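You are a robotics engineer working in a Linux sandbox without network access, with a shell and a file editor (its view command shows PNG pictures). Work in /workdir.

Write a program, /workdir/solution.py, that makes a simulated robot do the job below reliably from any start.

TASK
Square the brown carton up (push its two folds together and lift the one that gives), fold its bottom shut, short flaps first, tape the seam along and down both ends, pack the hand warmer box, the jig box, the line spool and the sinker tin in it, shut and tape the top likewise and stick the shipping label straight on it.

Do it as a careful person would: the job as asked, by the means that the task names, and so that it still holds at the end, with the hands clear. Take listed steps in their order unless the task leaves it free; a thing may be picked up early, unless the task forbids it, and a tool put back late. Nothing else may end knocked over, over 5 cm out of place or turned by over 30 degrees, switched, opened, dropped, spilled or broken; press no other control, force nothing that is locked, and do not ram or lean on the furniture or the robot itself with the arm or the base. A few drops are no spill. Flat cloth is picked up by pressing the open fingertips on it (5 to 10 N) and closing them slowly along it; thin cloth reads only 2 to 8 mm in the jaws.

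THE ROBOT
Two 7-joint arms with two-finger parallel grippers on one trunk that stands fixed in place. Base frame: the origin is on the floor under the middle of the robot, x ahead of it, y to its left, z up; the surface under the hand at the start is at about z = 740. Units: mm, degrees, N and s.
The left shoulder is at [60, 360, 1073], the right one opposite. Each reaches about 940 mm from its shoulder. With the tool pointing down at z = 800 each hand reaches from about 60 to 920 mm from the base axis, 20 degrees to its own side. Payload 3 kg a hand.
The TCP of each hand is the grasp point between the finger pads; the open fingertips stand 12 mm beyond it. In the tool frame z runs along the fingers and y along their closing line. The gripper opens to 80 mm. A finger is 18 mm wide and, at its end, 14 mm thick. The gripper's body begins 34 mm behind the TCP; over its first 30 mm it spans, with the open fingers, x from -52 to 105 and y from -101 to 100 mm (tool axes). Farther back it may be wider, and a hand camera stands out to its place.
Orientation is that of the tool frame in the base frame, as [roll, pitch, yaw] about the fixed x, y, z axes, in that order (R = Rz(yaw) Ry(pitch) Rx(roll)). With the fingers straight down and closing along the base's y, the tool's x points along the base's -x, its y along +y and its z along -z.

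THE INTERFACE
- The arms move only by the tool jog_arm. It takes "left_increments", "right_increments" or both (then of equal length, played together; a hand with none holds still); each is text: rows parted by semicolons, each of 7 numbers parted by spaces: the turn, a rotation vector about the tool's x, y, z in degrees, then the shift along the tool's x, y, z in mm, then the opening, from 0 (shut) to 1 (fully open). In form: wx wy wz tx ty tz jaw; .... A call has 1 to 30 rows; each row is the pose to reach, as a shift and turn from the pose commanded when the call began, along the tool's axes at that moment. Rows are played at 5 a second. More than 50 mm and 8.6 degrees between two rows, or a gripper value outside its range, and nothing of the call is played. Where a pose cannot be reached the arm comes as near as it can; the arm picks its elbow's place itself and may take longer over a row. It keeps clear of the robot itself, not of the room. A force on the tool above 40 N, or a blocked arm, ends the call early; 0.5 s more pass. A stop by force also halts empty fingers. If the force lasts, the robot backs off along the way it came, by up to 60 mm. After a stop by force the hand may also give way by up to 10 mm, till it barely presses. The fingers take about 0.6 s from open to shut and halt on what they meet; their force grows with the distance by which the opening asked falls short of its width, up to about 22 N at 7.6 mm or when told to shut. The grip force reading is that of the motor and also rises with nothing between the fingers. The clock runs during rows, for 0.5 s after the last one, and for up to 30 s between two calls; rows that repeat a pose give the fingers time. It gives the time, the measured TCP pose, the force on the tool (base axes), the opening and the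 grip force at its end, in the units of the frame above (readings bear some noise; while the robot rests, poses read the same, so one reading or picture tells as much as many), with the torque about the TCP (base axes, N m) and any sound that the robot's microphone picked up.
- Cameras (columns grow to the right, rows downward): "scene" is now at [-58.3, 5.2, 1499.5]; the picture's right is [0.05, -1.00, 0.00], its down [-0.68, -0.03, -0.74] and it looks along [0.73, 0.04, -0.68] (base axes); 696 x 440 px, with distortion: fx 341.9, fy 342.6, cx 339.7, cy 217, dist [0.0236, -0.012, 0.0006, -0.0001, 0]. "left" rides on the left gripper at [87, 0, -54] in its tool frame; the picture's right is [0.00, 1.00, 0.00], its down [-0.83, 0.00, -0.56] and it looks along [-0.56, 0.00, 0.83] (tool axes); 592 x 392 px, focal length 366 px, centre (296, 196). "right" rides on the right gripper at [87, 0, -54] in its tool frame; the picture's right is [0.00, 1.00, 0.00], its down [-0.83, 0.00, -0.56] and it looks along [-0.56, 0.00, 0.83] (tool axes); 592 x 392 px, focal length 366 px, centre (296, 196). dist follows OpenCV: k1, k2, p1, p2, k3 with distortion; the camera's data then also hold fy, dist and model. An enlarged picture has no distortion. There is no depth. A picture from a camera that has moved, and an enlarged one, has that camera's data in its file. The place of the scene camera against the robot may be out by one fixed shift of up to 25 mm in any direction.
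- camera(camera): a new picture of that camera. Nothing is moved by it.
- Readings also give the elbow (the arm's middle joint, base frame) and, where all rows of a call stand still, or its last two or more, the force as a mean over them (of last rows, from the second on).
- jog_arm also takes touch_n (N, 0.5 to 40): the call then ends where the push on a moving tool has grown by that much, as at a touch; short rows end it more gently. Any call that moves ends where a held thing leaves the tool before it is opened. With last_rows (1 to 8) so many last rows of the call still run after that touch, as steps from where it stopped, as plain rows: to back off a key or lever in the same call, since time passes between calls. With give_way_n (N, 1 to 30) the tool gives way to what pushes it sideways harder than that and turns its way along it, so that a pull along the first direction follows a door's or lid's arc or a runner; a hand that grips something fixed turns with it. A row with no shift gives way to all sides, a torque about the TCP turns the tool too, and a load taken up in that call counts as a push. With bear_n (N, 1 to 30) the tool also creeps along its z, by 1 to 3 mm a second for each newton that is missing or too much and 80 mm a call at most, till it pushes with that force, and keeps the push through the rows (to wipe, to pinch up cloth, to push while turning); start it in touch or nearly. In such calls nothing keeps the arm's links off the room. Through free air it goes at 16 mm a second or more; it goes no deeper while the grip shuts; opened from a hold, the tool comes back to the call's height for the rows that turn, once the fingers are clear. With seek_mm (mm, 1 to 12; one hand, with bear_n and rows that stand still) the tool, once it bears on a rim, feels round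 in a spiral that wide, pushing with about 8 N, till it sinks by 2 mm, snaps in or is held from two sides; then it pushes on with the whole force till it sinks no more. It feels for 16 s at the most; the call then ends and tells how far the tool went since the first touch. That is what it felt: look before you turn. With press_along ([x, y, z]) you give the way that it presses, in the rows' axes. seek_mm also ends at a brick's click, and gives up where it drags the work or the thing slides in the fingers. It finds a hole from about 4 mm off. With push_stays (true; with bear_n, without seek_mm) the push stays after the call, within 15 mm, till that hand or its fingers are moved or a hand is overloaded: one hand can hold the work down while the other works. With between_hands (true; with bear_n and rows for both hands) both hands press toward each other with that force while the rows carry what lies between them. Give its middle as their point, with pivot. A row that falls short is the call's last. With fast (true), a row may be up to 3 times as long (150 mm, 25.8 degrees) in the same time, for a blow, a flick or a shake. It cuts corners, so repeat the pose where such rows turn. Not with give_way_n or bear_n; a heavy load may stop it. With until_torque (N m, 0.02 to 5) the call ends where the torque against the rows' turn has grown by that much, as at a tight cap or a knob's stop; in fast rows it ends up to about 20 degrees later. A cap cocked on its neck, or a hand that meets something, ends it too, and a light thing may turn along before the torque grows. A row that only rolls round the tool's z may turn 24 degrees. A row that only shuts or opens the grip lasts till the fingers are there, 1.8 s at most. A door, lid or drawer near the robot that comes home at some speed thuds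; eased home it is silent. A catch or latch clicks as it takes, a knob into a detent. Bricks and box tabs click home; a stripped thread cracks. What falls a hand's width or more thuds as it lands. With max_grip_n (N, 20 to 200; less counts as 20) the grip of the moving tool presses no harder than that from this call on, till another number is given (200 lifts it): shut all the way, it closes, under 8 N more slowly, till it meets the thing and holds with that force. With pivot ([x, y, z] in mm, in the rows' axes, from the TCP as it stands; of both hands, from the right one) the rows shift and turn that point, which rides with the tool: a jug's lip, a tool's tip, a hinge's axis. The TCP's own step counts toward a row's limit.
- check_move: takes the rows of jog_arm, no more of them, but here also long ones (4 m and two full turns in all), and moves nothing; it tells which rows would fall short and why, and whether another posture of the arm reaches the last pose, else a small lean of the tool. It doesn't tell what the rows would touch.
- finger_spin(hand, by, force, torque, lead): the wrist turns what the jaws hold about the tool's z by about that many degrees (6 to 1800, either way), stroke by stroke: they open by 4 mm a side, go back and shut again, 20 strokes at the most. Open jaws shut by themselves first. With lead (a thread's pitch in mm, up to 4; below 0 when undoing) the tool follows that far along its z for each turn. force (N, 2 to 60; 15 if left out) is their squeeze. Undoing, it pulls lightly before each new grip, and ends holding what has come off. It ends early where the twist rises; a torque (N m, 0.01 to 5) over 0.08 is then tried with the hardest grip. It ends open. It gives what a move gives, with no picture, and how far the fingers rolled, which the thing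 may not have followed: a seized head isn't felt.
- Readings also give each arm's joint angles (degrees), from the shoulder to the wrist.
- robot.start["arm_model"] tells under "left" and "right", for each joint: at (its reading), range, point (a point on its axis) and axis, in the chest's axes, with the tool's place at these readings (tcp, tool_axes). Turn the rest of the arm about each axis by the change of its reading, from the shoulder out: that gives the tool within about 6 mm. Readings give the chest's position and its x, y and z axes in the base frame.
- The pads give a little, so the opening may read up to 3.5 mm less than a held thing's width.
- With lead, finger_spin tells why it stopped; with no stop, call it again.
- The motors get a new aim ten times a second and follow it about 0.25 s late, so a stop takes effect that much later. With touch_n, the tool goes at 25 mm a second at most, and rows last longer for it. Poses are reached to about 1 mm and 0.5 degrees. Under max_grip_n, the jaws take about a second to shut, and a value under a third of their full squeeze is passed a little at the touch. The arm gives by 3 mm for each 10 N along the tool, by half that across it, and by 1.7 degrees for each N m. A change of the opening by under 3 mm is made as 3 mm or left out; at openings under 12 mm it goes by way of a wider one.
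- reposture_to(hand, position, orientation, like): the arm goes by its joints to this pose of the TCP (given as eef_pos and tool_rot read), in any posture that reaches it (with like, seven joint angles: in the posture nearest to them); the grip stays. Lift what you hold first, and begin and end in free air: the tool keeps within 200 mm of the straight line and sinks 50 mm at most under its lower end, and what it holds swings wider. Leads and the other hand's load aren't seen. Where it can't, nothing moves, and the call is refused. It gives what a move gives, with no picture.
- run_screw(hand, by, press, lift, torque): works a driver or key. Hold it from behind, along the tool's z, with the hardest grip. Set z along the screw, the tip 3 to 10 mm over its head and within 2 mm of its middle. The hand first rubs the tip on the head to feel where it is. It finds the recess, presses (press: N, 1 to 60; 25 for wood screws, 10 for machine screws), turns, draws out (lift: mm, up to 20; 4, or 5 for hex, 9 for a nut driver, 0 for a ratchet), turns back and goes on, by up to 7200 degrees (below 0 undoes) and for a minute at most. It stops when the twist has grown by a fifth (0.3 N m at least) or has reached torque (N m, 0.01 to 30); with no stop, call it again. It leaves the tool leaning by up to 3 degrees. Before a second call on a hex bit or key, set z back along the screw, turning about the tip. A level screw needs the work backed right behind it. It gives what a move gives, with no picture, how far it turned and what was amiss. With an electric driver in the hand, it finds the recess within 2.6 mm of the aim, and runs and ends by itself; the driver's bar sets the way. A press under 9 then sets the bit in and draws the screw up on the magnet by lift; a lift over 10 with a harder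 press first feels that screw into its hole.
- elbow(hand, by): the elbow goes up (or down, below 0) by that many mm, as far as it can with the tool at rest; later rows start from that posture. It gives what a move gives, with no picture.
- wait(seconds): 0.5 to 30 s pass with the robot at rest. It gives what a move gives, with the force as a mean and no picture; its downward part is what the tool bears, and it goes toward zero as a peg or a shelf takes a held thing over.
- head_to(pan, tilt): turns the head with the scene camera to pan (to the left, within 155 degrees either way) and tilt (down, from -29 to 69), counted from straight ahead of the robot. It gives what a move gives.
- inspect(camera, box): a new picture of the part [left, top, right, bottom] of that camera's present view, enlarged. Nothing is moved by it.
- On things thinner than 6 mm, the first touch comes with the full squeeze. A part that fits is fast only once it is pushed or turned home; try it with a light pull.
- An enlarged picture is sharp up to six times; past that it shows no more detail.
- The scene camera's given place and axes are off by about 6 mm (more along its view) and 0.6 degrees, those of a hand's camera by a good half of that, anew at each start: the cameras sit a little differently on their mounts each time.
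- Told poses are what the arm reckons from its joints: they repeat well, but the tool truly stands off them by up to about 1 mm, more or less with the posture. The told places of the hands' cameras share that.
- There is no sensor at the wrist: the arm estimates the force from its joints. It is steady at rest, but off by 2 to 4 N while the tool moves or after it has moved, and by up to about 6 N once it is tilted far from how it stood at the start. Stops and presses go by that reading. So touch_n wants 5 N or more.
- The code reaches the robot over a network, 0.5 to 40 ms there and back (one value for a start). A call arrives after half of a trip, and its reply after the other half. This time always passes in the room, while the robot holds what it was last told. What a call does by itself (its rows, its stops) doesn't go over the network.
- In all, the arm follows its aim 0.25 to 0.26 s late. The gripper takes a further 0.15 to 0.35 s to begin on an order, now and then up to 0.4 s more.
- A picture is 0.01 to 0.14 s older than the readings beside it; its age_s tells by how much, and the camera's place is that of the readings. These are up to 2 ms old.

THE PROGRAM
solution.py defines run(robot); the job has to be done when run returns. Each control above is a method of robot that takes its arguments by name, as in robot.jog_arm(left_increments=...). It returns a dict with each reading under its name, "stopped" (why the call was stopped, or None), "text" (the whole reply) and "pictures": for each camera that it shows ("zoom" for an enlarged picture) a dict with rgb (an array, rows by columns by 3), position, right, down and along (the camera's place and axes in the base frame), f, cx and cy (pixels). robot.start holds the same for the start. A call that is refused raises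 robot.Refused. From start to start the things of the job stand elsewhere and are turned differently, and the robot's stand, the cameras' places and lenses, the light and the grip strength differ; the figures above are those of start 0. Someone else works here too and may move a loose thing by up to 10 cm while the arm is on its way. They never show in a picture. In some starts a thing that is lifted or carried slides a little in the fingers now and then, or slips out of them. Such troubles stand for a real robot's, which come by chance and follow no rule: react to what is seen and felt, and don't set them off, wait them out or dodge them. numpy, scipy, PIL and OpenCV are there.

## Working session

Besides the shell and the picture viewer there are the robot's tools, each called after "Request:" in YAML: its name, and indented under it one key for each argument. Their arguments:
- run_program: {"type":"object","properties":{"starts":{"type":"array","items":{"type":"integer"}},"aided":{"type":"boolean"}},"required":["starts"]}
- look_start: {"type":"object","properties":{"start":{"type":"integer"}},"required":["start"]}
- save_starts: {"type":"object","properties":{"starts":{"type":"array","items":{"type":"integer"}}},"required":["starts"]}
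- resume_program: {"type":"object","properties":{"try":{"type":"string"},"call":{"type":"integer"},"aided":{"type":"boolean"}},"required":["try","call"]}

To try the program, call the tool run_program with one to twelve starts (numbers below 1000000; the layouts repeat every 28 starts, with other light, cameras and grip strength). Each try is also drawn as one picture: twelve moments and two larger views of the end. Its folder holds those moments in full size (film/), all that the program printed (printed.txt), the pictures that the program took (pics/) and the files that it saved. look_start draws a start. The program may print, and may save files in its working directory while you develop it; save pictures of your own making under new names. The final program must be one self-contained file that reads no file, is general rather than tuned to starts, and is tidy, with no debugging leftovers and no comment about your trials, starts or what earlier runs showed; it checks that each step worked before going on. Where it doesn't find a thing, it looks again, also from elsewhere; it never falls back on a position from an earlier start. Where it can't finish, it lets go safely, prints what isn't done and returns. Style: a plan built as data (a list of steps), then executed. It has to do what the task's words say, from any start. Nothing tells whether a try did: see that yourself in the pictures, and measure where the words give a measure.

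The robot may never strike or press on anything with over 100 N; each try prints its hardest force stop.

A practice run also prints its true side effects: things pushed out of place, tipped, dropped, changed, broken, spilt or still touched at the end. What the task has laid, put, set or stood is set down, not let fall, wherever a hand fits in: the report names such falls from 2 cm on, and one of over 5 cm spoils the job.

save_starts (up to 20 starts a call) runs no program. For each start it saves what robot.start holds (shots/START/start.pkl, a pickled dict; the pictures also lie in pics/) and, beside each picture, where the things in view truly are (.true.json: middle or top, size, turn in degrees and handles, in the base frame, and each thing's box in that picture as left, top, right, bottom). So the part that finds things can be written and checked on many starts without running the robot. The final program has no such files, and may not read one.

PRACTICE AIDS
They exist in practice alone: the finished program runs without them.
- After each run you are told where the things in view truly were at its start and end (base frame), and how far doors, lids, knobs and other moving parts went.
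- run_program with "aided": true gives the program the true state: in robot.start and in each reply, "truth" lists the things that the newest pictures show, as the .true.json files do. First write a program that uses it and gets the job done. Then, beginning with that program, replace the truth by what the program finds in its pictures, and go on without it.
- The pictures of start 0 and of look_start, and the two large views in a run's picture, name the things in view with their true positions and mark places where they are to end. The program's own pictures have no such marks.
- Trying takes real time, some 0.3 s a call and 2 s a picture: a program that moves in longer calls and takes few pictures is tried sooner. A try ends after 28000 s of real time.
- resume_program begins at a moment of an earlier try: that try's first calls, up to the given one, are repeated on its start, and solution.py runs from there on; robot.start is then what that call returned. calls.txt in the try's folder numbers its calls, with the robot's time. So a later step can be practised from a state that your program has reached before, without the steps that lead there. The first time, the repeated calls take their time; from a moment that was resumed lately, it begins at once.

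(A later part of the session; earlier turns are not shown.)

View /workdir/pics/m1.png

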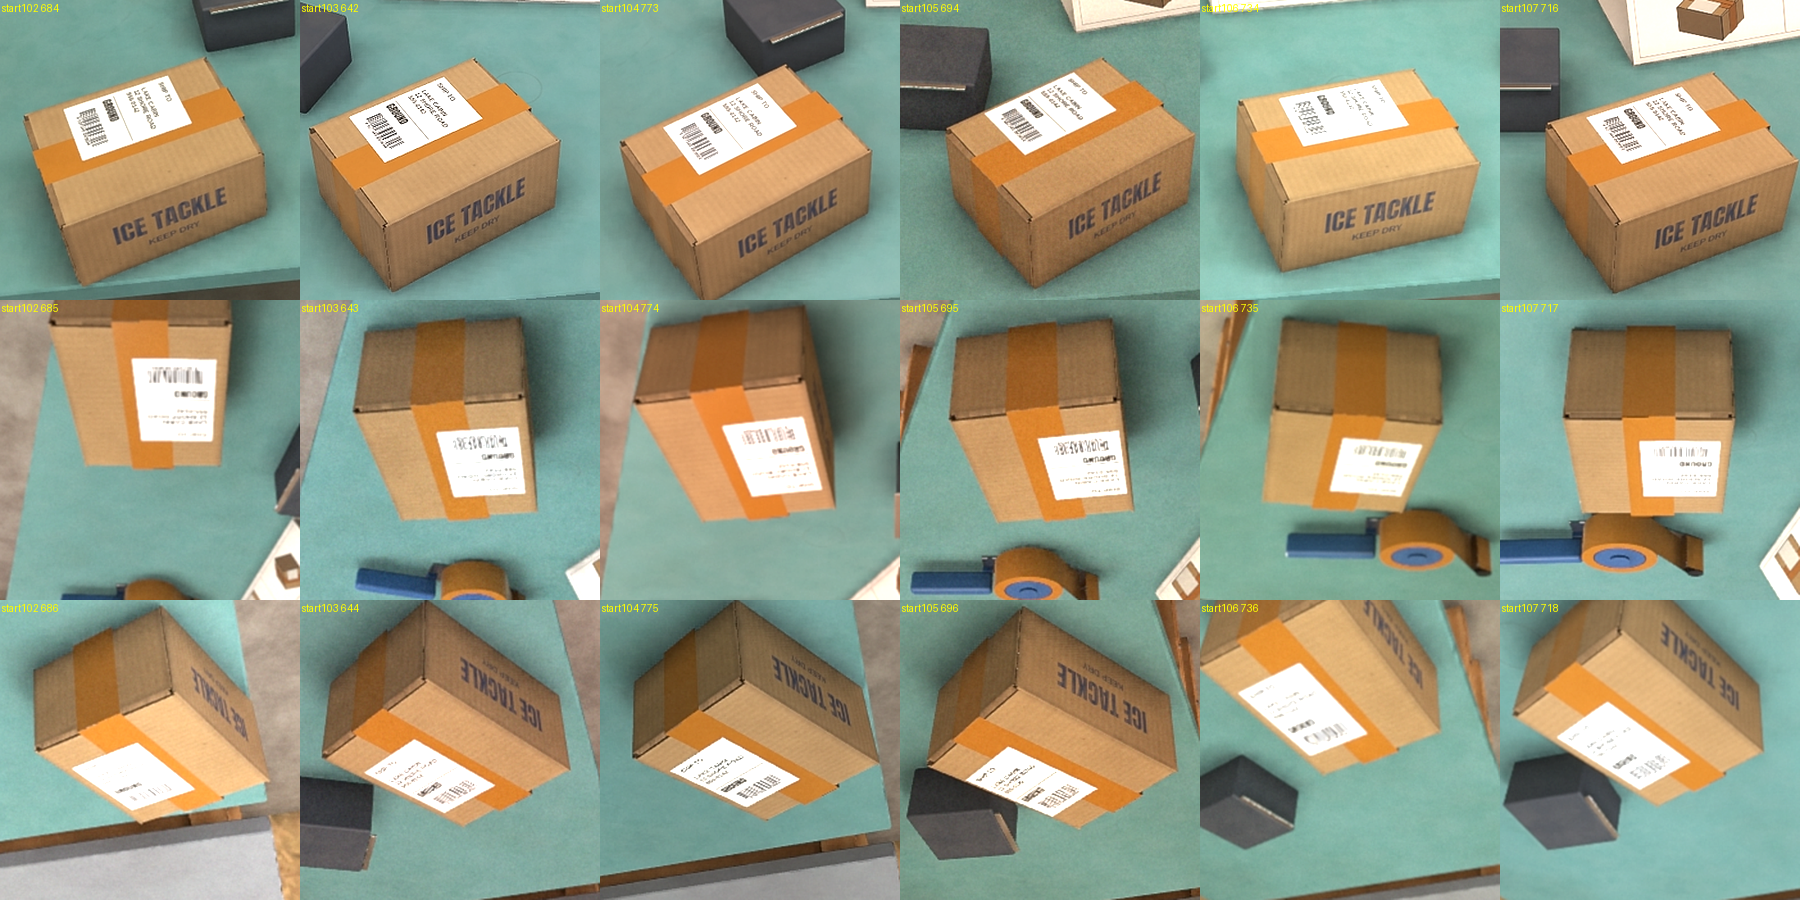

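View /workdir/pics/m2.png

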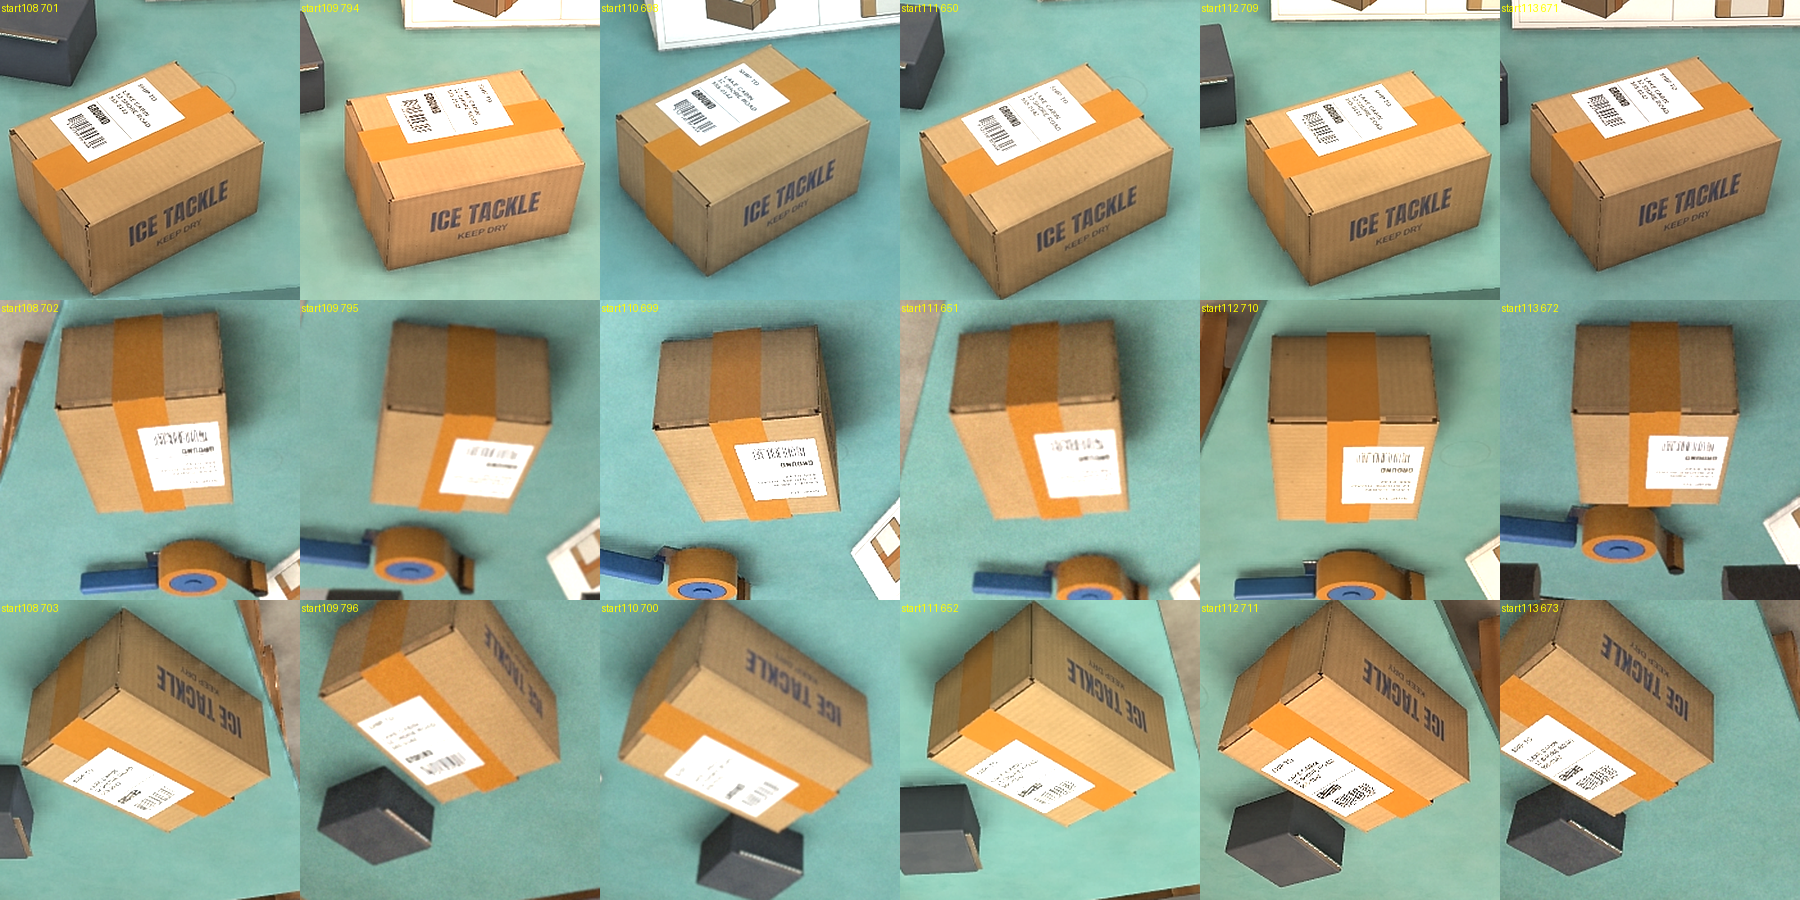

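View /workdir/runs/094_start104/film.png

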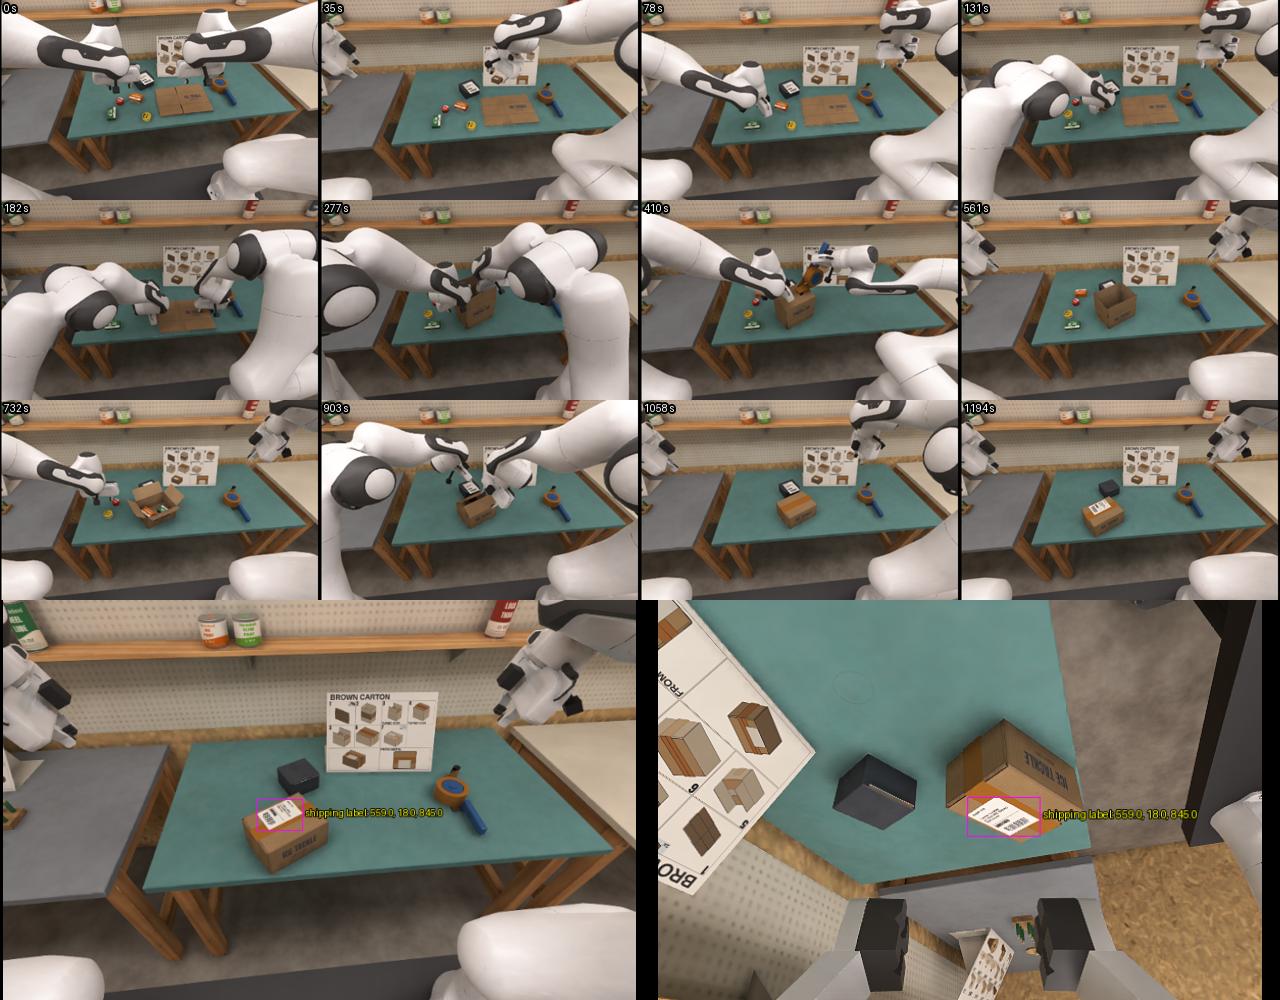

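```bash
cd /workdir && cmp solution.py runs/094_start104/solution.py && echo same; awk 'length>120' solution.py | wc -l; grep -n -i "DEV\b\|truth\|open(\|pickle\|\.load(\|savez\|imwrite\|trial\|start [0-9]\|debug" solution.py; grep -n "print(" solution.py; python -m pyflakes solution.py 2>&1 | head; sed -n 1,40p solution.py; grep -n "#" solution.py | cut -c1-140 | head -60
```

```text
same
0
634:def footprint(box):
786:    return np.vstack([sweep(squaring_script(flat, offset, first)), footprint(flat_box(flat)), *wall])
1839:    return np.vstack([footprint(box(start.toward(end, share))) for share in (0, 0.33, 0.67, 1)])
1940:                           footprint(standing_box((0, 0), 0, 230, 180, 0))])
1965:            footprint(lying_box(lying)), footprint(carton_box(self.site.level(UPRIGHT), spread=75))])
2077:            return min(gap_to(footprint(box._replace(centre=box.centre + (end.p - spot.p) * share)), boxes)
2238:        avoid = np.vstack([self.reserved, footprint(self.extent)])
2256:            self.put(name, self.free_spot(name, np.vstack([avoid, footprint(self.extent)])))
2328:            self.make_room(carried(self.carton, spot), footprint(lying_box(spot)))
2636:                print("%s: %s" % (title, trouble))
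2678:            print("Not done: " + "; ".join(title for title, *_ in PLAN[number:]))
2681:    print("The carton is packed, taped and labelled.")
python3.13: No module named pyflakes
"""Square up, tape, pack, shut and label a carton with a two-armed robot.

Units are mm, degrees and N, in the robot's base frame. The job is the list PLAN at the end.
"""
import contextlib
import copy
import itertools
import math
from typing import NamedTuple

import cv2
import numpy as np
from scipy.optimize import least_squares, minimize
from scipy.spatial.transform import Rotation

# ---------------------------------------------------------------- geometry

X, Y, Z = np.eye(3)
HANDS = ("left", "right")
TABLE = 740.0


class Trouble(Exception):
    """A step did not go as it should."""


class NoWay(Trouble):
    """An arm can't get to where it is wanted."""


class NoRoom(Trouble):
    """The things that are to stay where they are leave too little room."""


def vec(*values):
    return np.array(values, float)


def unit(v):
    return np.asarray(v, float) / np.linalg.norm(v)
16:# ---------------------------------------------------------------- geometry
148:# ---------------------------------------------------------------- the arms as a model
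282:# The carton's flaps are folded out of the way as the hands go, so the links may come nearer to it.
284:# The robot keeps its arms this far apart; what a hand holds may come nearer by the allowance.
350:# ---------------------------------------------------------------- moving the robot
641:# ---------------------------------------------------------------- the things and their sizes
682:# The items are packed in two rows, each of a box and a round thing.
689:# The tape gun's frame: x from the handle to the roller, z along the roller's axis.
733:# ---------------------------------------------------------------- scripts of poses
1179:# ---------------------------------------------------------------- seeing
1181:# Ranges of hue, saturation and value, once the picture is tinted so that the table has its colour.
1559:# ---------------------------------------------------------------- knowing where things are
1818:# ---------------------------------------------------------------- the work
1854:    # ---- choosing places
1992:    # ---- taking and putting
2259:    # ---- the carton
2508:    # ---- the label
2595:    # ---- after trouble
```

Request:
run_program:
  starts: [114,115,116,145,118,119,120,121]

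```text
start 114: the program ran to its end; ended at 1145 s after 669 calls; force stops 0; side effects: sinker tin was let fall 2 cm into its place; picture: runs/095_start114/film.png
truly, at the start (base frame, mm): brown carton middle [700.0, -175.0, 742.0], turned -90.0 degrees; hand warmer box middle [741.0, 0.0, 757.0], turned -15.0 degrees; brown carton inside top [655.0, -175.0, 818.0], turned -90.0 degrees; jig box middle [578.0, -2.0, 753.0], turned -20.0 degrees; line spool middle [732.0, 141.0, 752.0], turned 130.0 degrees; sinker tin middle [624.0, 101.0, 754.0], turned -124.0 degrees; shipping label middle [880.0, 47.0, 815.0], turned -60.0 degrees; brown carton back bottom flap middle [611.0, -325.0, 751.0], turned to 0.0 degrees (shut 90.0, open 0.0); brown carton right bottom flap middle [615.0, -350.0, 744.0], turned to -0.0 degrees (shut 90.0, open 0.0); brown carton front bottom flap middle [611.0, -175.0, 742.0], turned to 0.0 degrees (shut 90.0, open 0.0); brown carton left bottom flap middle [615.0, -150.0, 748.0], turned to 0.0 degrees (shut 90.0, open 0.0); brown carton back wall middle [700.0, -325.0, 751.0], turned to 178.0 degrees (shut 90.0, open 0.0); brown carton left wall middle [700.0, -150.0, 748.0], turned to 2.0 degrees (shut 90.0, open 0.0); brown carton back top flap middle [789.0, -325.0, 751.0], turned to 0.0 degrees (shut 90.0, open 0.0); brown carton left top flap middle [785.0, -150.0, 748.0], turned to 0.0 degrees (shut 90.0, open 0.0); brown carton front top flap middle [789.0, -175.0, 742.0], turned to 0.0 degrees (shut 90.0, open 0.0)
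truly, at the end (base frame, mm): shipping label middle [676.0, -196.0, 845.0], turned -151.0 degrees; brown carton back top flap middle [616.0, -231.0, 843.0], turned to 90.0 degrees (shut 90.0, open 0.0)
truly, parts that move: brown carton back bottom flap turns from 90 (shut) to 0 (open) degrees: 0 at the start, -2.9 to 90.3 on the way, 90 at the end; brown carton right bottom flap turns from 90 (shut) to 0 (open) degrees: -0 at the start, -0 to 142.6 on the way, 89.7 at the end; brown carton front bottom flap turns from 90 (shut) to 0 (open) degrees: 0 at the start, 0 to 90.3 on the way, 90 at the end; brown carton left bottom flap turns from 90 (shut) to 0 (open) degrees: 0 at the start, 0 to 142.9 on the way, 89.7 at the end; brown carton back wall turns from 90 (shut) to 0 (open) degrees: 178 at the start, 45 to 178 on the way, 90.6 at the end; brown carton left wall turns from 90 (shut) to 0 (open) degrees: 2 at the start, 2 to 135.1 on the way, 89.4 at the end; brown carton back top flap turns from 90 (shut) to 0 (open) degrees: 0 at the start, -86.4 to 90.3 on the way, 90 at the end; brown carton left top flap turns from 90 (shut) to 0 (open) degrees: 0 at the start, -79.9 to 138.6 on the way, 89.9 at the end
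The carton is packed, taped and labelled.

start 115: the program ran to its end; ended at 1123 s after 652 calls; force stops 0; side effects: jig box was let fall 2 cm into its place; picture: runs/095_start115/film.png
truly, at the start (base frame, mm): hand warmer box middle [614.0, -12.0, 757.0], turned -22.0 degrees; brown carton inside top [635.0, -192.0, 818.0], turned -91.0 degrees; jig box middle [824.0, 158.0, 753.0], turned -8.0 degrees; line spool middle [620.0, 108.0, 752.0], turned -127.0 degrees; sinker tin middle [564.0, 214.0, 754.0], turned -3.0 degrees; shipping label middle [887.0, 15.0, 815.0], turned -76.0 degrees; brown carton back bottom flap middle [589.0, -341.0, 751.0], turned to 0.0 degrees (shut 90.0, open 0.0); brown carton front bottom flap middle [591.0, -191.0, 742.0], turned to 0.0 degrees (shut 90.0, open 0.0); brown carton left bottom flap middle [595.0, -166.0, 748.0], turned to 0.0 degrees (shut 90.0, open 0.0); brown carton back wall middle [677.0, -343.0, 751.0], turned to 178.0 degrees (shut 90.0, open 0.0); brown carton left wall middle [680.0, -168.0, 748.0], turned to 2.0 degrees (shut 90.0, open 0.0); label feeder middle [912.0, 21.0, 777.0], turned -76.0 degrees; brown carton back top flap middle [766.0, -344.0, 751.0], turned to 0.0 degrees (shut 90.0, open 0.0); brown carton left top flap middle [765.0, -169.0, 748.0], turned to 0.0 degrees (shut 90.0, open 0.0); brown carton front top flap middle [768.0, -194.0, 742.0], turned to 0.0 degrees (shut 90.0, open 0.0)
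truly, at the end (base frame, mm): brown carton middle [718.0, -135.0, 792.0], turned -62.0 degrees; shipping label middle [677.0, -159.0, 845.0], turned -152.0 degrees
truly, parts that move: brown carton back bottom flap turns from 90 (shut) to 0 (open) degrees: 0 at the start, -2.9 to 90.3 on the way, 90 at the end; brown carton front bottom flap turns from 90 (shut) to 0 (open) degrees: 0 at the start, 0 to 90.3 on the way, 90 at the end; brown carton left bottom flap turns from 90 (shut) to 0 (open) degrees: 0 at the start, 0 to 142.3 on the way, 89.7 at the end; brown carton back wall turns from 90 (shut) to 0 (open) degrees: 178 at the start, 45 to 178 on the way, 90.7 at the end; brown carton left wall turns from 90 (shut) to 0 (open) degrees: 2 at the start, 2 to 135.1 on the way, 89.3 at the end; brown carton back top flap turns from 90 (shut) to 0 (open) degrees: 0 at the start, -86.9 to 90.3 on the way, 90 at the end; brown carton left top flap turns from 90 (shut) to 0 (open) degrees: 0 at the start, -80.1 to 138.6 on the way, 89.9 at the end; brown carton front top flap turns from 90 (shut) to 0 (open) degrees: 0 at the start, -85.9 to 90.3 on the way, 90.2 at the end
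square the carton up: stopped in row 4 (left hand): the held thing left the tool; the commanded pose is now the measured one
tape the bottom: stopped (right hand): the held thing left the tool; the commanded pose is now the measured one
The carton is packed, taped and labelled.

start 116: the program ran to its end; ended at 1121 s after 667 calls; force stops 0; side effects: none; picture: runs/095_start116/film.png
truly, at the start (base frame, mm): brown carton middle [700.0, -225.0, 742.0], turned -90.0 degrees; hand warmer box middle [580.0, 122.0, 757.0], turned 11.0 degrees; brown carton inside top [655.0, -225.0, 818.0], turned -90.0 degrees; jig box middle [649.0, -49.0, 753.0], turned -124.0 degrees; line spool middle [784.0, 137.0, 752.0], turned 129.0 degrees; sinker tin middle [675.0, 191.0, 754.0], turned 10.0 degrees; shipping label middle [839.0, -30.0, 815.0], turned -77.0 degrees; brown carton back bottom flap middle [611.0, -375.0, 751.0], turned to 0.0 degrees (shut 90.0, open 0.0); brown carton front bottom flap middle [611.0, -225.0, 742.0], turned to 0.0 degrees (shut 90.0, open 0.0); brown carton left bottom flap middle [615.0, -200.0, 748.0], turned to 0.0 degrees (shut 90.0, open 0.0); brown carton back wall middle [700.0, -375.0, 751.0], turned to 178.0 degrees (shut 90.0, open 0.0); brown carton left wall middle [700.0, -200.0, 748.0], turned to 2.0 degrees (shut 90.0, open 0.0); brown carton back top flap middle [789.0, -375.0, 751.0], turned to 0.0 degrees (shut 90.0, open 0.0); brown carton left top flap middle [785.0, -200.0, 748.0], turned to 0.0 degrees (shut 90.0, open 0.0); brown carton front top flap middle [789.0, -225.0, 742.0], turned to 0.0 degrees (shut 90.0, open 0.0); blue tape gun middle [808.0, -571.0, 769.0], turned 33.0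 degrees
truly, at the end (base frame, mm): brown carton middle [719.0, 112.0, 792.0], turned -111.0 degrees; shipping label middle [676.0, 132.0, 845.0], turned 160.0 degrees; brown carton back top flap middle [610.0, 152.0, 843.0], turned to 90.0 degrees (shut 90.0, open 0.0)
truly, parts that move: brown carton back bottom flap turns from 90 (shut) to 0 (open) degrees: 0 at the start, -3 to 90.3 on the way, 90 at the end; brown carton front bottom flap turns from 90 (shut) to 0 (open) degrees: 0 at the start, 0 to 90.3 on the way, 90 at the end; brown carton left bottom flap turns from 90 (shut) to 0 (open) degrees: 0 at the start, 0 to 143.2 on the way, 89.7 at the end; brown carton back wall turns from 90 (shut) to 0 (open) degrees: 178 at the start, 45 to 178 on the way, 90.7 at the end; brown carton left wall turns from 90 (shut) to 0 (open) degrees: 2 at the start, 2 to 135.1 on the way, 89.3 at the end; brown carton back top flap turns from 90 (shut) to 0 (open) degrees: 0 at the start, -87.6 to 90.3 on the way, 90 at the end; brown carton left top flap turns from 90 (shut) to 0 (open) degrees: 0 at the start, -80.7 to 138.7 on the way, 89.9 at the end; brown carton front top flap turns from 90 (shut) to 0 (open) degrees: 0 at the start, -85.5 to 90.3 on the way, 90.2 at the end
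The carton is packed, taped and labelled.

start 145: the program ran to its end; ended at 1116 s after 655 calls; force stops 0; side effects: jig box was let fall 2 cm into its place; line spool was let fall 3 cm into its place; sinker tin was let fall 3 cm into its place; picture: runs/095_start145/film.png
truly, at the start (base frame, mm): hand warmer box middle [671.0, 143.0, 757.0], turned 179.0 degrees; brown carton inside top [655.0, -275.0, 818.0], turned -90.0 degrees; jig box middle [562.0, -116.0, 753.0], turned -97.0 degrees; line spool middle [578.0, 75.0, 752.0], turned 61.0 degrees; sinker tin middle [748.0, -6.0, 754.0], turned 147.0 degrees; shipping label middle [878.0, -162.0, 815.0], turned -89.0 degrees; brown carton back bottom flap middle [611.0, -425.0, 751.0], turned to 0.0 degrees (shut 90.0, open 0.0); brown carton front bottom flap middle [611.0, -275.0, 742.0], turned to 0.0 degrees (shut 90.0, open 0.0); brown carton back wall middle [700.0, -425.0, 751.0], turned to 178.0 degrees (shut 90.0, open 0.0); brown carton left bottom flap middle [615.0, -250.0, 748.0], turned to 0.0 degrees (shut 90.0, open 0.0); brown carton left wall middle [700.0, -250.0, 748.0], turned to 2.0 degrees (shut 90.0, open 0.0); brown carton back top flap middle [789.0, -425.0, 751.0], turned to 0.0 degrees (shut 90.0, open 0.0); brown carton front top flap middle [789.0, -275.0, 742.0], turned to 0.0 degrees (shut 90.0, open 0.0); brown carton left top flap middle [785.0, -250.0, 748.0], turned to 0.0 degrees (shut 90.0, open 0.0); blue tape gun middle [791.0, -675.0, 769.0], turned -9.0 degrees
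truly, at the end (base frame, mm): brown carton middle [691.0, 1.0, 792.0], turned -61.0 degrees; hand warmer box middle [607.0, 23.0, 764.0], turned 45.0 degrees; brown carton inside top [624.0, -36.0, 748.0], turned -61.0 degrees; jig box middle [639.0, -96.0, 760.0], turned 44.0 degrees; line spool middle [580.0, -55.0, 758.0], turned 139.0 degrees; sinker tin middle [671.0, -17.0, 759.0], turned 28.0 degrees; shipping label middle [598.0, -53.0, 845.0], turned 29.0 degrees
truly, parts that move: brown carton back bottom flap turns from 90 (shut) to 0 (open) degrees: 0 at the start, -2.9 to 90.3 on the way, 90 at the end; brown carton front bottom flap turns from 90 (shut) to 0 (open) degrees: 0 at the start, 0 to 90.3 on the way, 90 at the end; brown carton back wall turns from 90 (shut) to 0 (open) degrees: 178 at the start, 45 to 178 on the way, 90.7 at the end; brown carton left bottom flap turns from 90 (shut) to 0 (open) degrees: 0 at the start, 0 to 143.1 on the way, 89.7 at the end; brown carton left wall turns from 90 (shut) to 0 (open) degrees: 2 at the start, 2 to 135.1 on the way, 89.3 at the end; brown carton back top flap turns from 90 (shut) to 0 (open) degrees: 0 at the start, -87.4 to 90.3 on the way, 90.2 at the end; brown carton front top flap turns from 90 (shut) to 0 (open) degrees: 0 at the start, -85.9 to 90.3 on the way, 90.2 at the end; brown carton left top flap turns from 90 (shut) to 0 (open) degrees: 0 at the start, -81 to 138.6 on the way, 89.9 at the end
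The carton is packed, taped and labelled.

start 118: the program ran to its end; ended at 1063 s after 617 calls; force stops 0; side effects: none; picture: runs/095_start118/film.png
truly, at the start (base frame, mm): brown carton middle [700.0, -125.0, 742.0], turned -90.0 degrees; hand warmer box middle [706.0, 147.0, 757.0], turned -56.0 degrees; brown carton inside top [655.0, -125.0, 818.0], turned -90.0 degrees; jig box middle [606.0, 281.0, 753.0], turned 141.0 degrees; line spool middle [577.0, 178.0, 752.0], turned -171.0 degrees; sinker tin middle [710.0, 272.0, 754.0], turned -8.0 degrees; shipping label middle [851.0, 89.0, 815.0], turned -100.0 degrees; brown carton back bottom flap middle [611.0, -275.0, 751.0], turned to 0.0 degrees (shut 90.0, open 0.0); brown carton right bottom flap middle [615.0, -300.0, 744.0], turned to -0.0 degrees (shut 90.0, open 0.0); brown carton front bottom flap middle [611.0, -125.0, 742.0], turned to 0.0 degrees (shut 90.0, open 0.0); brown carton back wall middle [700.0, -275.0, 751.0], turned to 178.0 degrees (shut 90.0, open 0.0); brown carton left bottom flap middle [615.0, -100.0, 748.0], turned to 0.0 degrees (shut 90.0, open 0.0); brown carton left wall middle [700.0, -100.0, 748.0], turned to 2.0 degrees (shut 90.0, open 0.0); brown carton back top flap middle [789.0, -275.0, 751.0], turned to 0.0 degrees (shut 90.0, open 0.0); brown carton front top flap middle [789.0, -125.0, 742.0], turned to 0.0 degrees (shut 90.0, open 0.0); brown carton left top flap middle [785.0, -100.0, 748.0], turned to 0.0 degrees (shut 90.0, open 0.0)
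truly, at the end (base frame, mm): brown carton middle [696.0, -20.0, 792.0], turned -61.0 degrees; shipping label middle [655.0, -40.0, 845.0], turned -151.0 degrees
truly, parts that move: brown carton back bottom flap turns from 90 (shut) to 0 (open) degrees: 0 at the start, -2.9 to 90.3 on the way, 90 at the end; brown carton right bottom flap turns from 90 (shut) to 0 (open) degrees: -0 at the start, -0 to 142.6 on the way, 89.7 at the end; brown carton front bottom flap turns from 90 (shut) to 0 (open) degrees: 0 at the start, 0 to 90.3 on the way, 90 at the end; brown carton back wall turns from 90 (shut) to 0 (open) degrees: 178 at the start, 45 to 178 on the way, 90.6 at the end; brown carton left bottom flap turns from 90 (shut) to 0 (open) degrees: 0 at the start, 0 to 139.9 on the way, 89.7 at the end; brown carton left wall turns from 90 (shut) to 0 (open) degrees: 2 at the start, 2 to 135.1 on the way, 89.4 at the end; brown carton back top flap turns from 90 (shut) to 0 (open) degrees: 0 at the start, -86.7 to 90.3 on the way, 90.1 at the end; brown carton front top flap turns from 90 (shut) to 0 (open) degrees: 0 at the start, -85.8 to 90.3 on the way, 90.3 at the end
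The carton is packed, taped and labelled.

start 119: the program ran to its end; ended at 1038 s after 610 calls; force stops 0; side effects: jig box was let fall 2 cm into its place; line spool was let fall 3 cm into its place; picture: runs/095_start119/film.png
truly, at the start (base frame, mm): brown carton middle [700.0, -175.0, 742.0], turned -90.0 degrees; hand warmer box middle [740.0, -1.0, 757.0], turned -17.0 degrees; brown carton inside top [655.0, -175.0, 818.0], turned -90.0 degrees; jig box middle [606.0, 30.0, 753.0], turned -114.0 degrees; line spool middle [702.0, 122.0, 752.0], turned -131.0 degrees; sinker tin middle [656.0, 227.0, 754.0], turned 165.0 degrees; shipping label middle [845.0, 104.0, 815.0], turned -96.0 degrees; brown carton back bottom flap middle [611.0, -325.0, 751.0], turned to 0.0 degrees (shut 90.0, open 0.0); brown carton front bottom flap middle [611.0, -175.0, 742.0], turned to 0.0 degrees (shut 90.0, open 0.0); brown carton left bottom flap middle [615.0, -150.0, 748.0], turned to 0.0 degrees (shut 90.0, open 0.0); brown carton back wall middle [700.0, -325.0, 751.0], turned to 178.0 degrees (shut 90.0, open 0.0); brown carton left wall middle [700.0, -150.0, 748.0], turned to 2.0 degrees (shut 90.0, open 0.0); brown carton back top flap middle [789.0, -325.0, 751.0], turned to 0.0 degrees (shut 90.0, open 0.0); brown carton left top flap middle [785.0, -150.0, 748.0], turned to 0.0 degrees (shut 90.0, open 0.0); brown carton front top flap middle [789.0, -175.0, 742.0], turned to 0.0 degrees (shut 90.0, open 0.0); label feeder middle [871.0, 102.0, 777.0], turned -96.0 degrees
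truly, at the end (base frame, mm): brown carton middle [702.0, -19.0, 792.0], turned -63.0 degrees; shipping label middle [659.0, -41.0, 845.0], turned -153.0 degrees
truly, parts that move: brown carton back bottom flap turns from 90 (shut) to 0 (open) degrees: 0 at the start, -2.9 to 90.3 on the way, 90 at the end; brown carton front bottom flap turns from 90 (shut) to 0 (open) degrees: 0 at the start, 0 to 90.3 on the way, 90 at the end; brown carton left bottom flap turns from 90 (shut) to 0 (open) degrees: 0 at the start, 0 to 140.5 on the way, 89.7 at the end; brown carton back wall turns from 90 (shut) to 0 (open) degrees: 178 at the start, 45 to 178 on the way, 90.5 at the end; brown carton left wall turns from 90 (shut) to 0 (open) degrees: 2 at the start, 2 to 135.1 on the way, 89.5 at the end; brown carton back top flap turns from 90 (shut) to 0 (open) degrees: 0 at the start, -87.1 to 90.3 on the way, 90.1 at the end; brown carton left top flap turns from 90 (shut) to 0 (open) degrees: 0 at the start, -80.8 to 138.7 on the way, 90 at the end; brown carton front top flap turns from 90 (shut) to 0 (open) degrees: 0 at the start, -84.5 to 90.3 on the way, 90.3 at the end
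The carton is packed, taped and labelled.

start 120: the program ran to its end; ended at 1127 s after 661 calls; force stops 0; side effects: line spool was let fall 3 cm into its place; picture: runs/095_start120/film.png
truly, at the start (base frame, mm): hand warmer box middle [679.0, -59.0, 757.0], turned 100.0 degrees; brown carton inside top [605.0, -275.0, 818.0], turned -90.0 degrees; jig box middle [522.0, -41.0, 753.0], turned -115.0 degrees; line spool middle [749.0, 35.0, 752.0], turned -80.0 degrees; sinker tin middle [522.0, 67.0, 754.0], turned -108.0 degrees; shipping label middle [796.0, -90.0, 815.0], turned -93.0 degrees; brown carton back bottom flap middle [561.0, -425.0, 751.0], turned to 0.0 degrees (shut 90.0, open 0.0); brown carton front bottom flap middle [561.0, -275.0, 742.0], turned to 0.0 degrees (shut 90.0, open 0.0); brown carton left bottom flap middle [565.0, -250.0, 748.0], turned to 0.0 degrees (shut 90.0, open 0.0); brown carton back wall middle [650.0, -425.0, 751.0], turned to 178.0 degrees (shut 90.0, open 0.0); brown carton left wall middle [650.0, -250.0, 748.0], turned to 2.0 degrees (shut 90.0, open 0.0); brown carton back top flap middle [739.0, -425.0, 751.0], turned to 0.0 degrees (shut 90.0, open 0.0); brown carton front top flap middle [739.0, -275.0, 742.0], turned to 0.0 degrees (shut 90.0, open 0.0); brown carton left top flap middle [735.0, -250.0, 748.0], turned to 0.0 degrees (shut 90.0, open 0.0); label feeder middle [822.0, -91.0, 777.0], turned -93.0 degrees; blue tape gun middle [663.0, -638.0, 769.0], turned 6.0 degrees
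truly, at the end (base frame, mm): brown carton middle [627.0, 71.0, 792.0], turned -81.0 degrees; shipping label middle [580.0, 63.0, 845.0], turned -171.0 degrees
truly, parts that move: brown carton back bottom flap turns from 90 (shut) to 0 (open) degrees: 0 at the start, -2.9 to 90.3 on the way, 90 at the end; brown carton front bottom flap turns from 90 (shut) to 0 (open) degrees: 0 at the start, 0 to 90.3 on the way, 90 at the end; brown carton left bottom flap turns from 90 (shut) to 0 (open) degrees: 0 at the start, 0 to 143.5 on the way, 89.7 at the end; brown carton back wall turns from 90 (shut) to 0 (open) degrees: 178 at the start, 45 to 178 on the way, 90.8 at the end; brown carton left wall turns from 90 (shut) to 0 (open) degrees: 2 at the start, 2 to 135.1 on the way, 89.2 at the end; brown carton back top flap turns from 90 (shut) to 0 (open) degrees: 0 at the start, -87.8 to 90.3 on the way, 90 at the end; brown carton front top flap turns from 90 (shut) to 0 (open) degrees: 0 at the start, -85.6 to 90.3 on the way, 90.2 at the end; brown carton left top flap turns from 90 (shut) to 0 (open) degrees: 0 at the start, -81.1 to 138.6 on the way, 89.9 at the end
The carton is packed, taped and labelled.

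start 121: the program ran to its end; ended at 1060 s after 629 calls; force stops 0; side effects: jig box was let fall 2 cm into its place; line spool was let fall 3 cm into its place; sinker tin was let fall 3 cm into its place; picture: runs/095_start121/film.png
truly, at the start (base frame, mm): brown carton middle [650.0, -175.0, 742.0], turned -90.0 degrees; hand warmer box middle [673.0, 60.0, 757.0], turned -105.0 degrees; brown carton inside top [605.0, -175.0, 818.0], turned -90.0 degrees; jig box middle [550.0, 235.0, 753.0], turned 85.0 degrees; line spool middle [562.0, 113.0, 752.0], turned 64.0 degrees; sinker tin middle [751.0, 188.0, 754.0], turned -66.0 degrees; shipping label middle [809.0, 31.0, 815.0], turned -112.0 degrees; brown carton back bottom flap middle [561.0, -325.0, 751.0], turned to 0.0 degrees (shut 90.0, open 0.0); brown carton front bottom flap middle [561.0, -175.0, 742.0], turned to 0.0 degrees (shut 90.0, open 0.0); brown carton left bottom flap middle [565.0, -150.0, 748.0], turned to 0.0 degrees (shut 90.0, open 0.0); brown carton back wall middle [650.0, -325.0, 751.0], turned to 178.0 degrees (shut 90.0, open 0.0); brown carton left wall middle [650.0, -150.0, 748.0], turned to 2.0 degrees (shut 90.0, open 0.0); label feeder middle [833.0, 22.0, 777.0], turned -112.0 degrees; brown carton back top flap middle [739.0, -325.0, 751.0], turned to 0.0 degrees (shut 90.0, open 0.0); brown carton left top flap middle [735.0, -150.0, 748.0], turned to 0.0 degrees (shut 90.0, open 0.0); brown carton front top flap middle [739.0, -175.0, 742.0], turned to 0.0 degrees (shut 90.0, open 0.0)
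truly, at the end (base frame, mm): brown carton middle [670.0, -37.0, 792.0], turned -61.0 degrees; shipping label middle [630.0, -58.0, 845.0], turned -151.0 degrees
truly, parts that move: brown carton back bottom flap turns from 90 (shut) to 0 (open) degrees: 0 at the start, -2.9 to 90.3 on the way, 90 at the end; brown carton front bottom flap turns from 90 (shut) to 0 (open) degrees: 0 at the start, 0 to 90.3 on the way, 90 at the end; brown carton left bottom flap turns from 90 (shut) to 0 (open) degrees: 0 at the start, 0 to 140.5 on the way, 89.7 at the end; brown carton back wall turns from 90 (shut) to 0 (open) degrees: 178 at the start, 45 to 178 on the way, 90.5 at the end; brown carton left wall turns from 90 (shut) to 0 (open) degrees: 2 at the start, 2 to 135.1 on the way, 89.5 at the end; brown carton back top flap turns from 90 (shut) to 0 (open) degrees: 0 at the start, -86.6 to 90.3 on the way, 90 at the end; brown carton left top flap turns from 90 (shut) to 0 (open) degrees: 0 at the start, -80.4 to 138.6 on the way, 90 at the end; brown carton front top flap turns from 90 (shut) to 0 (open) degrees: 0 at the start, -84.9 to 90.3 on the way, 90.3 at the end
The carton is packed, taped and labelled.
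```

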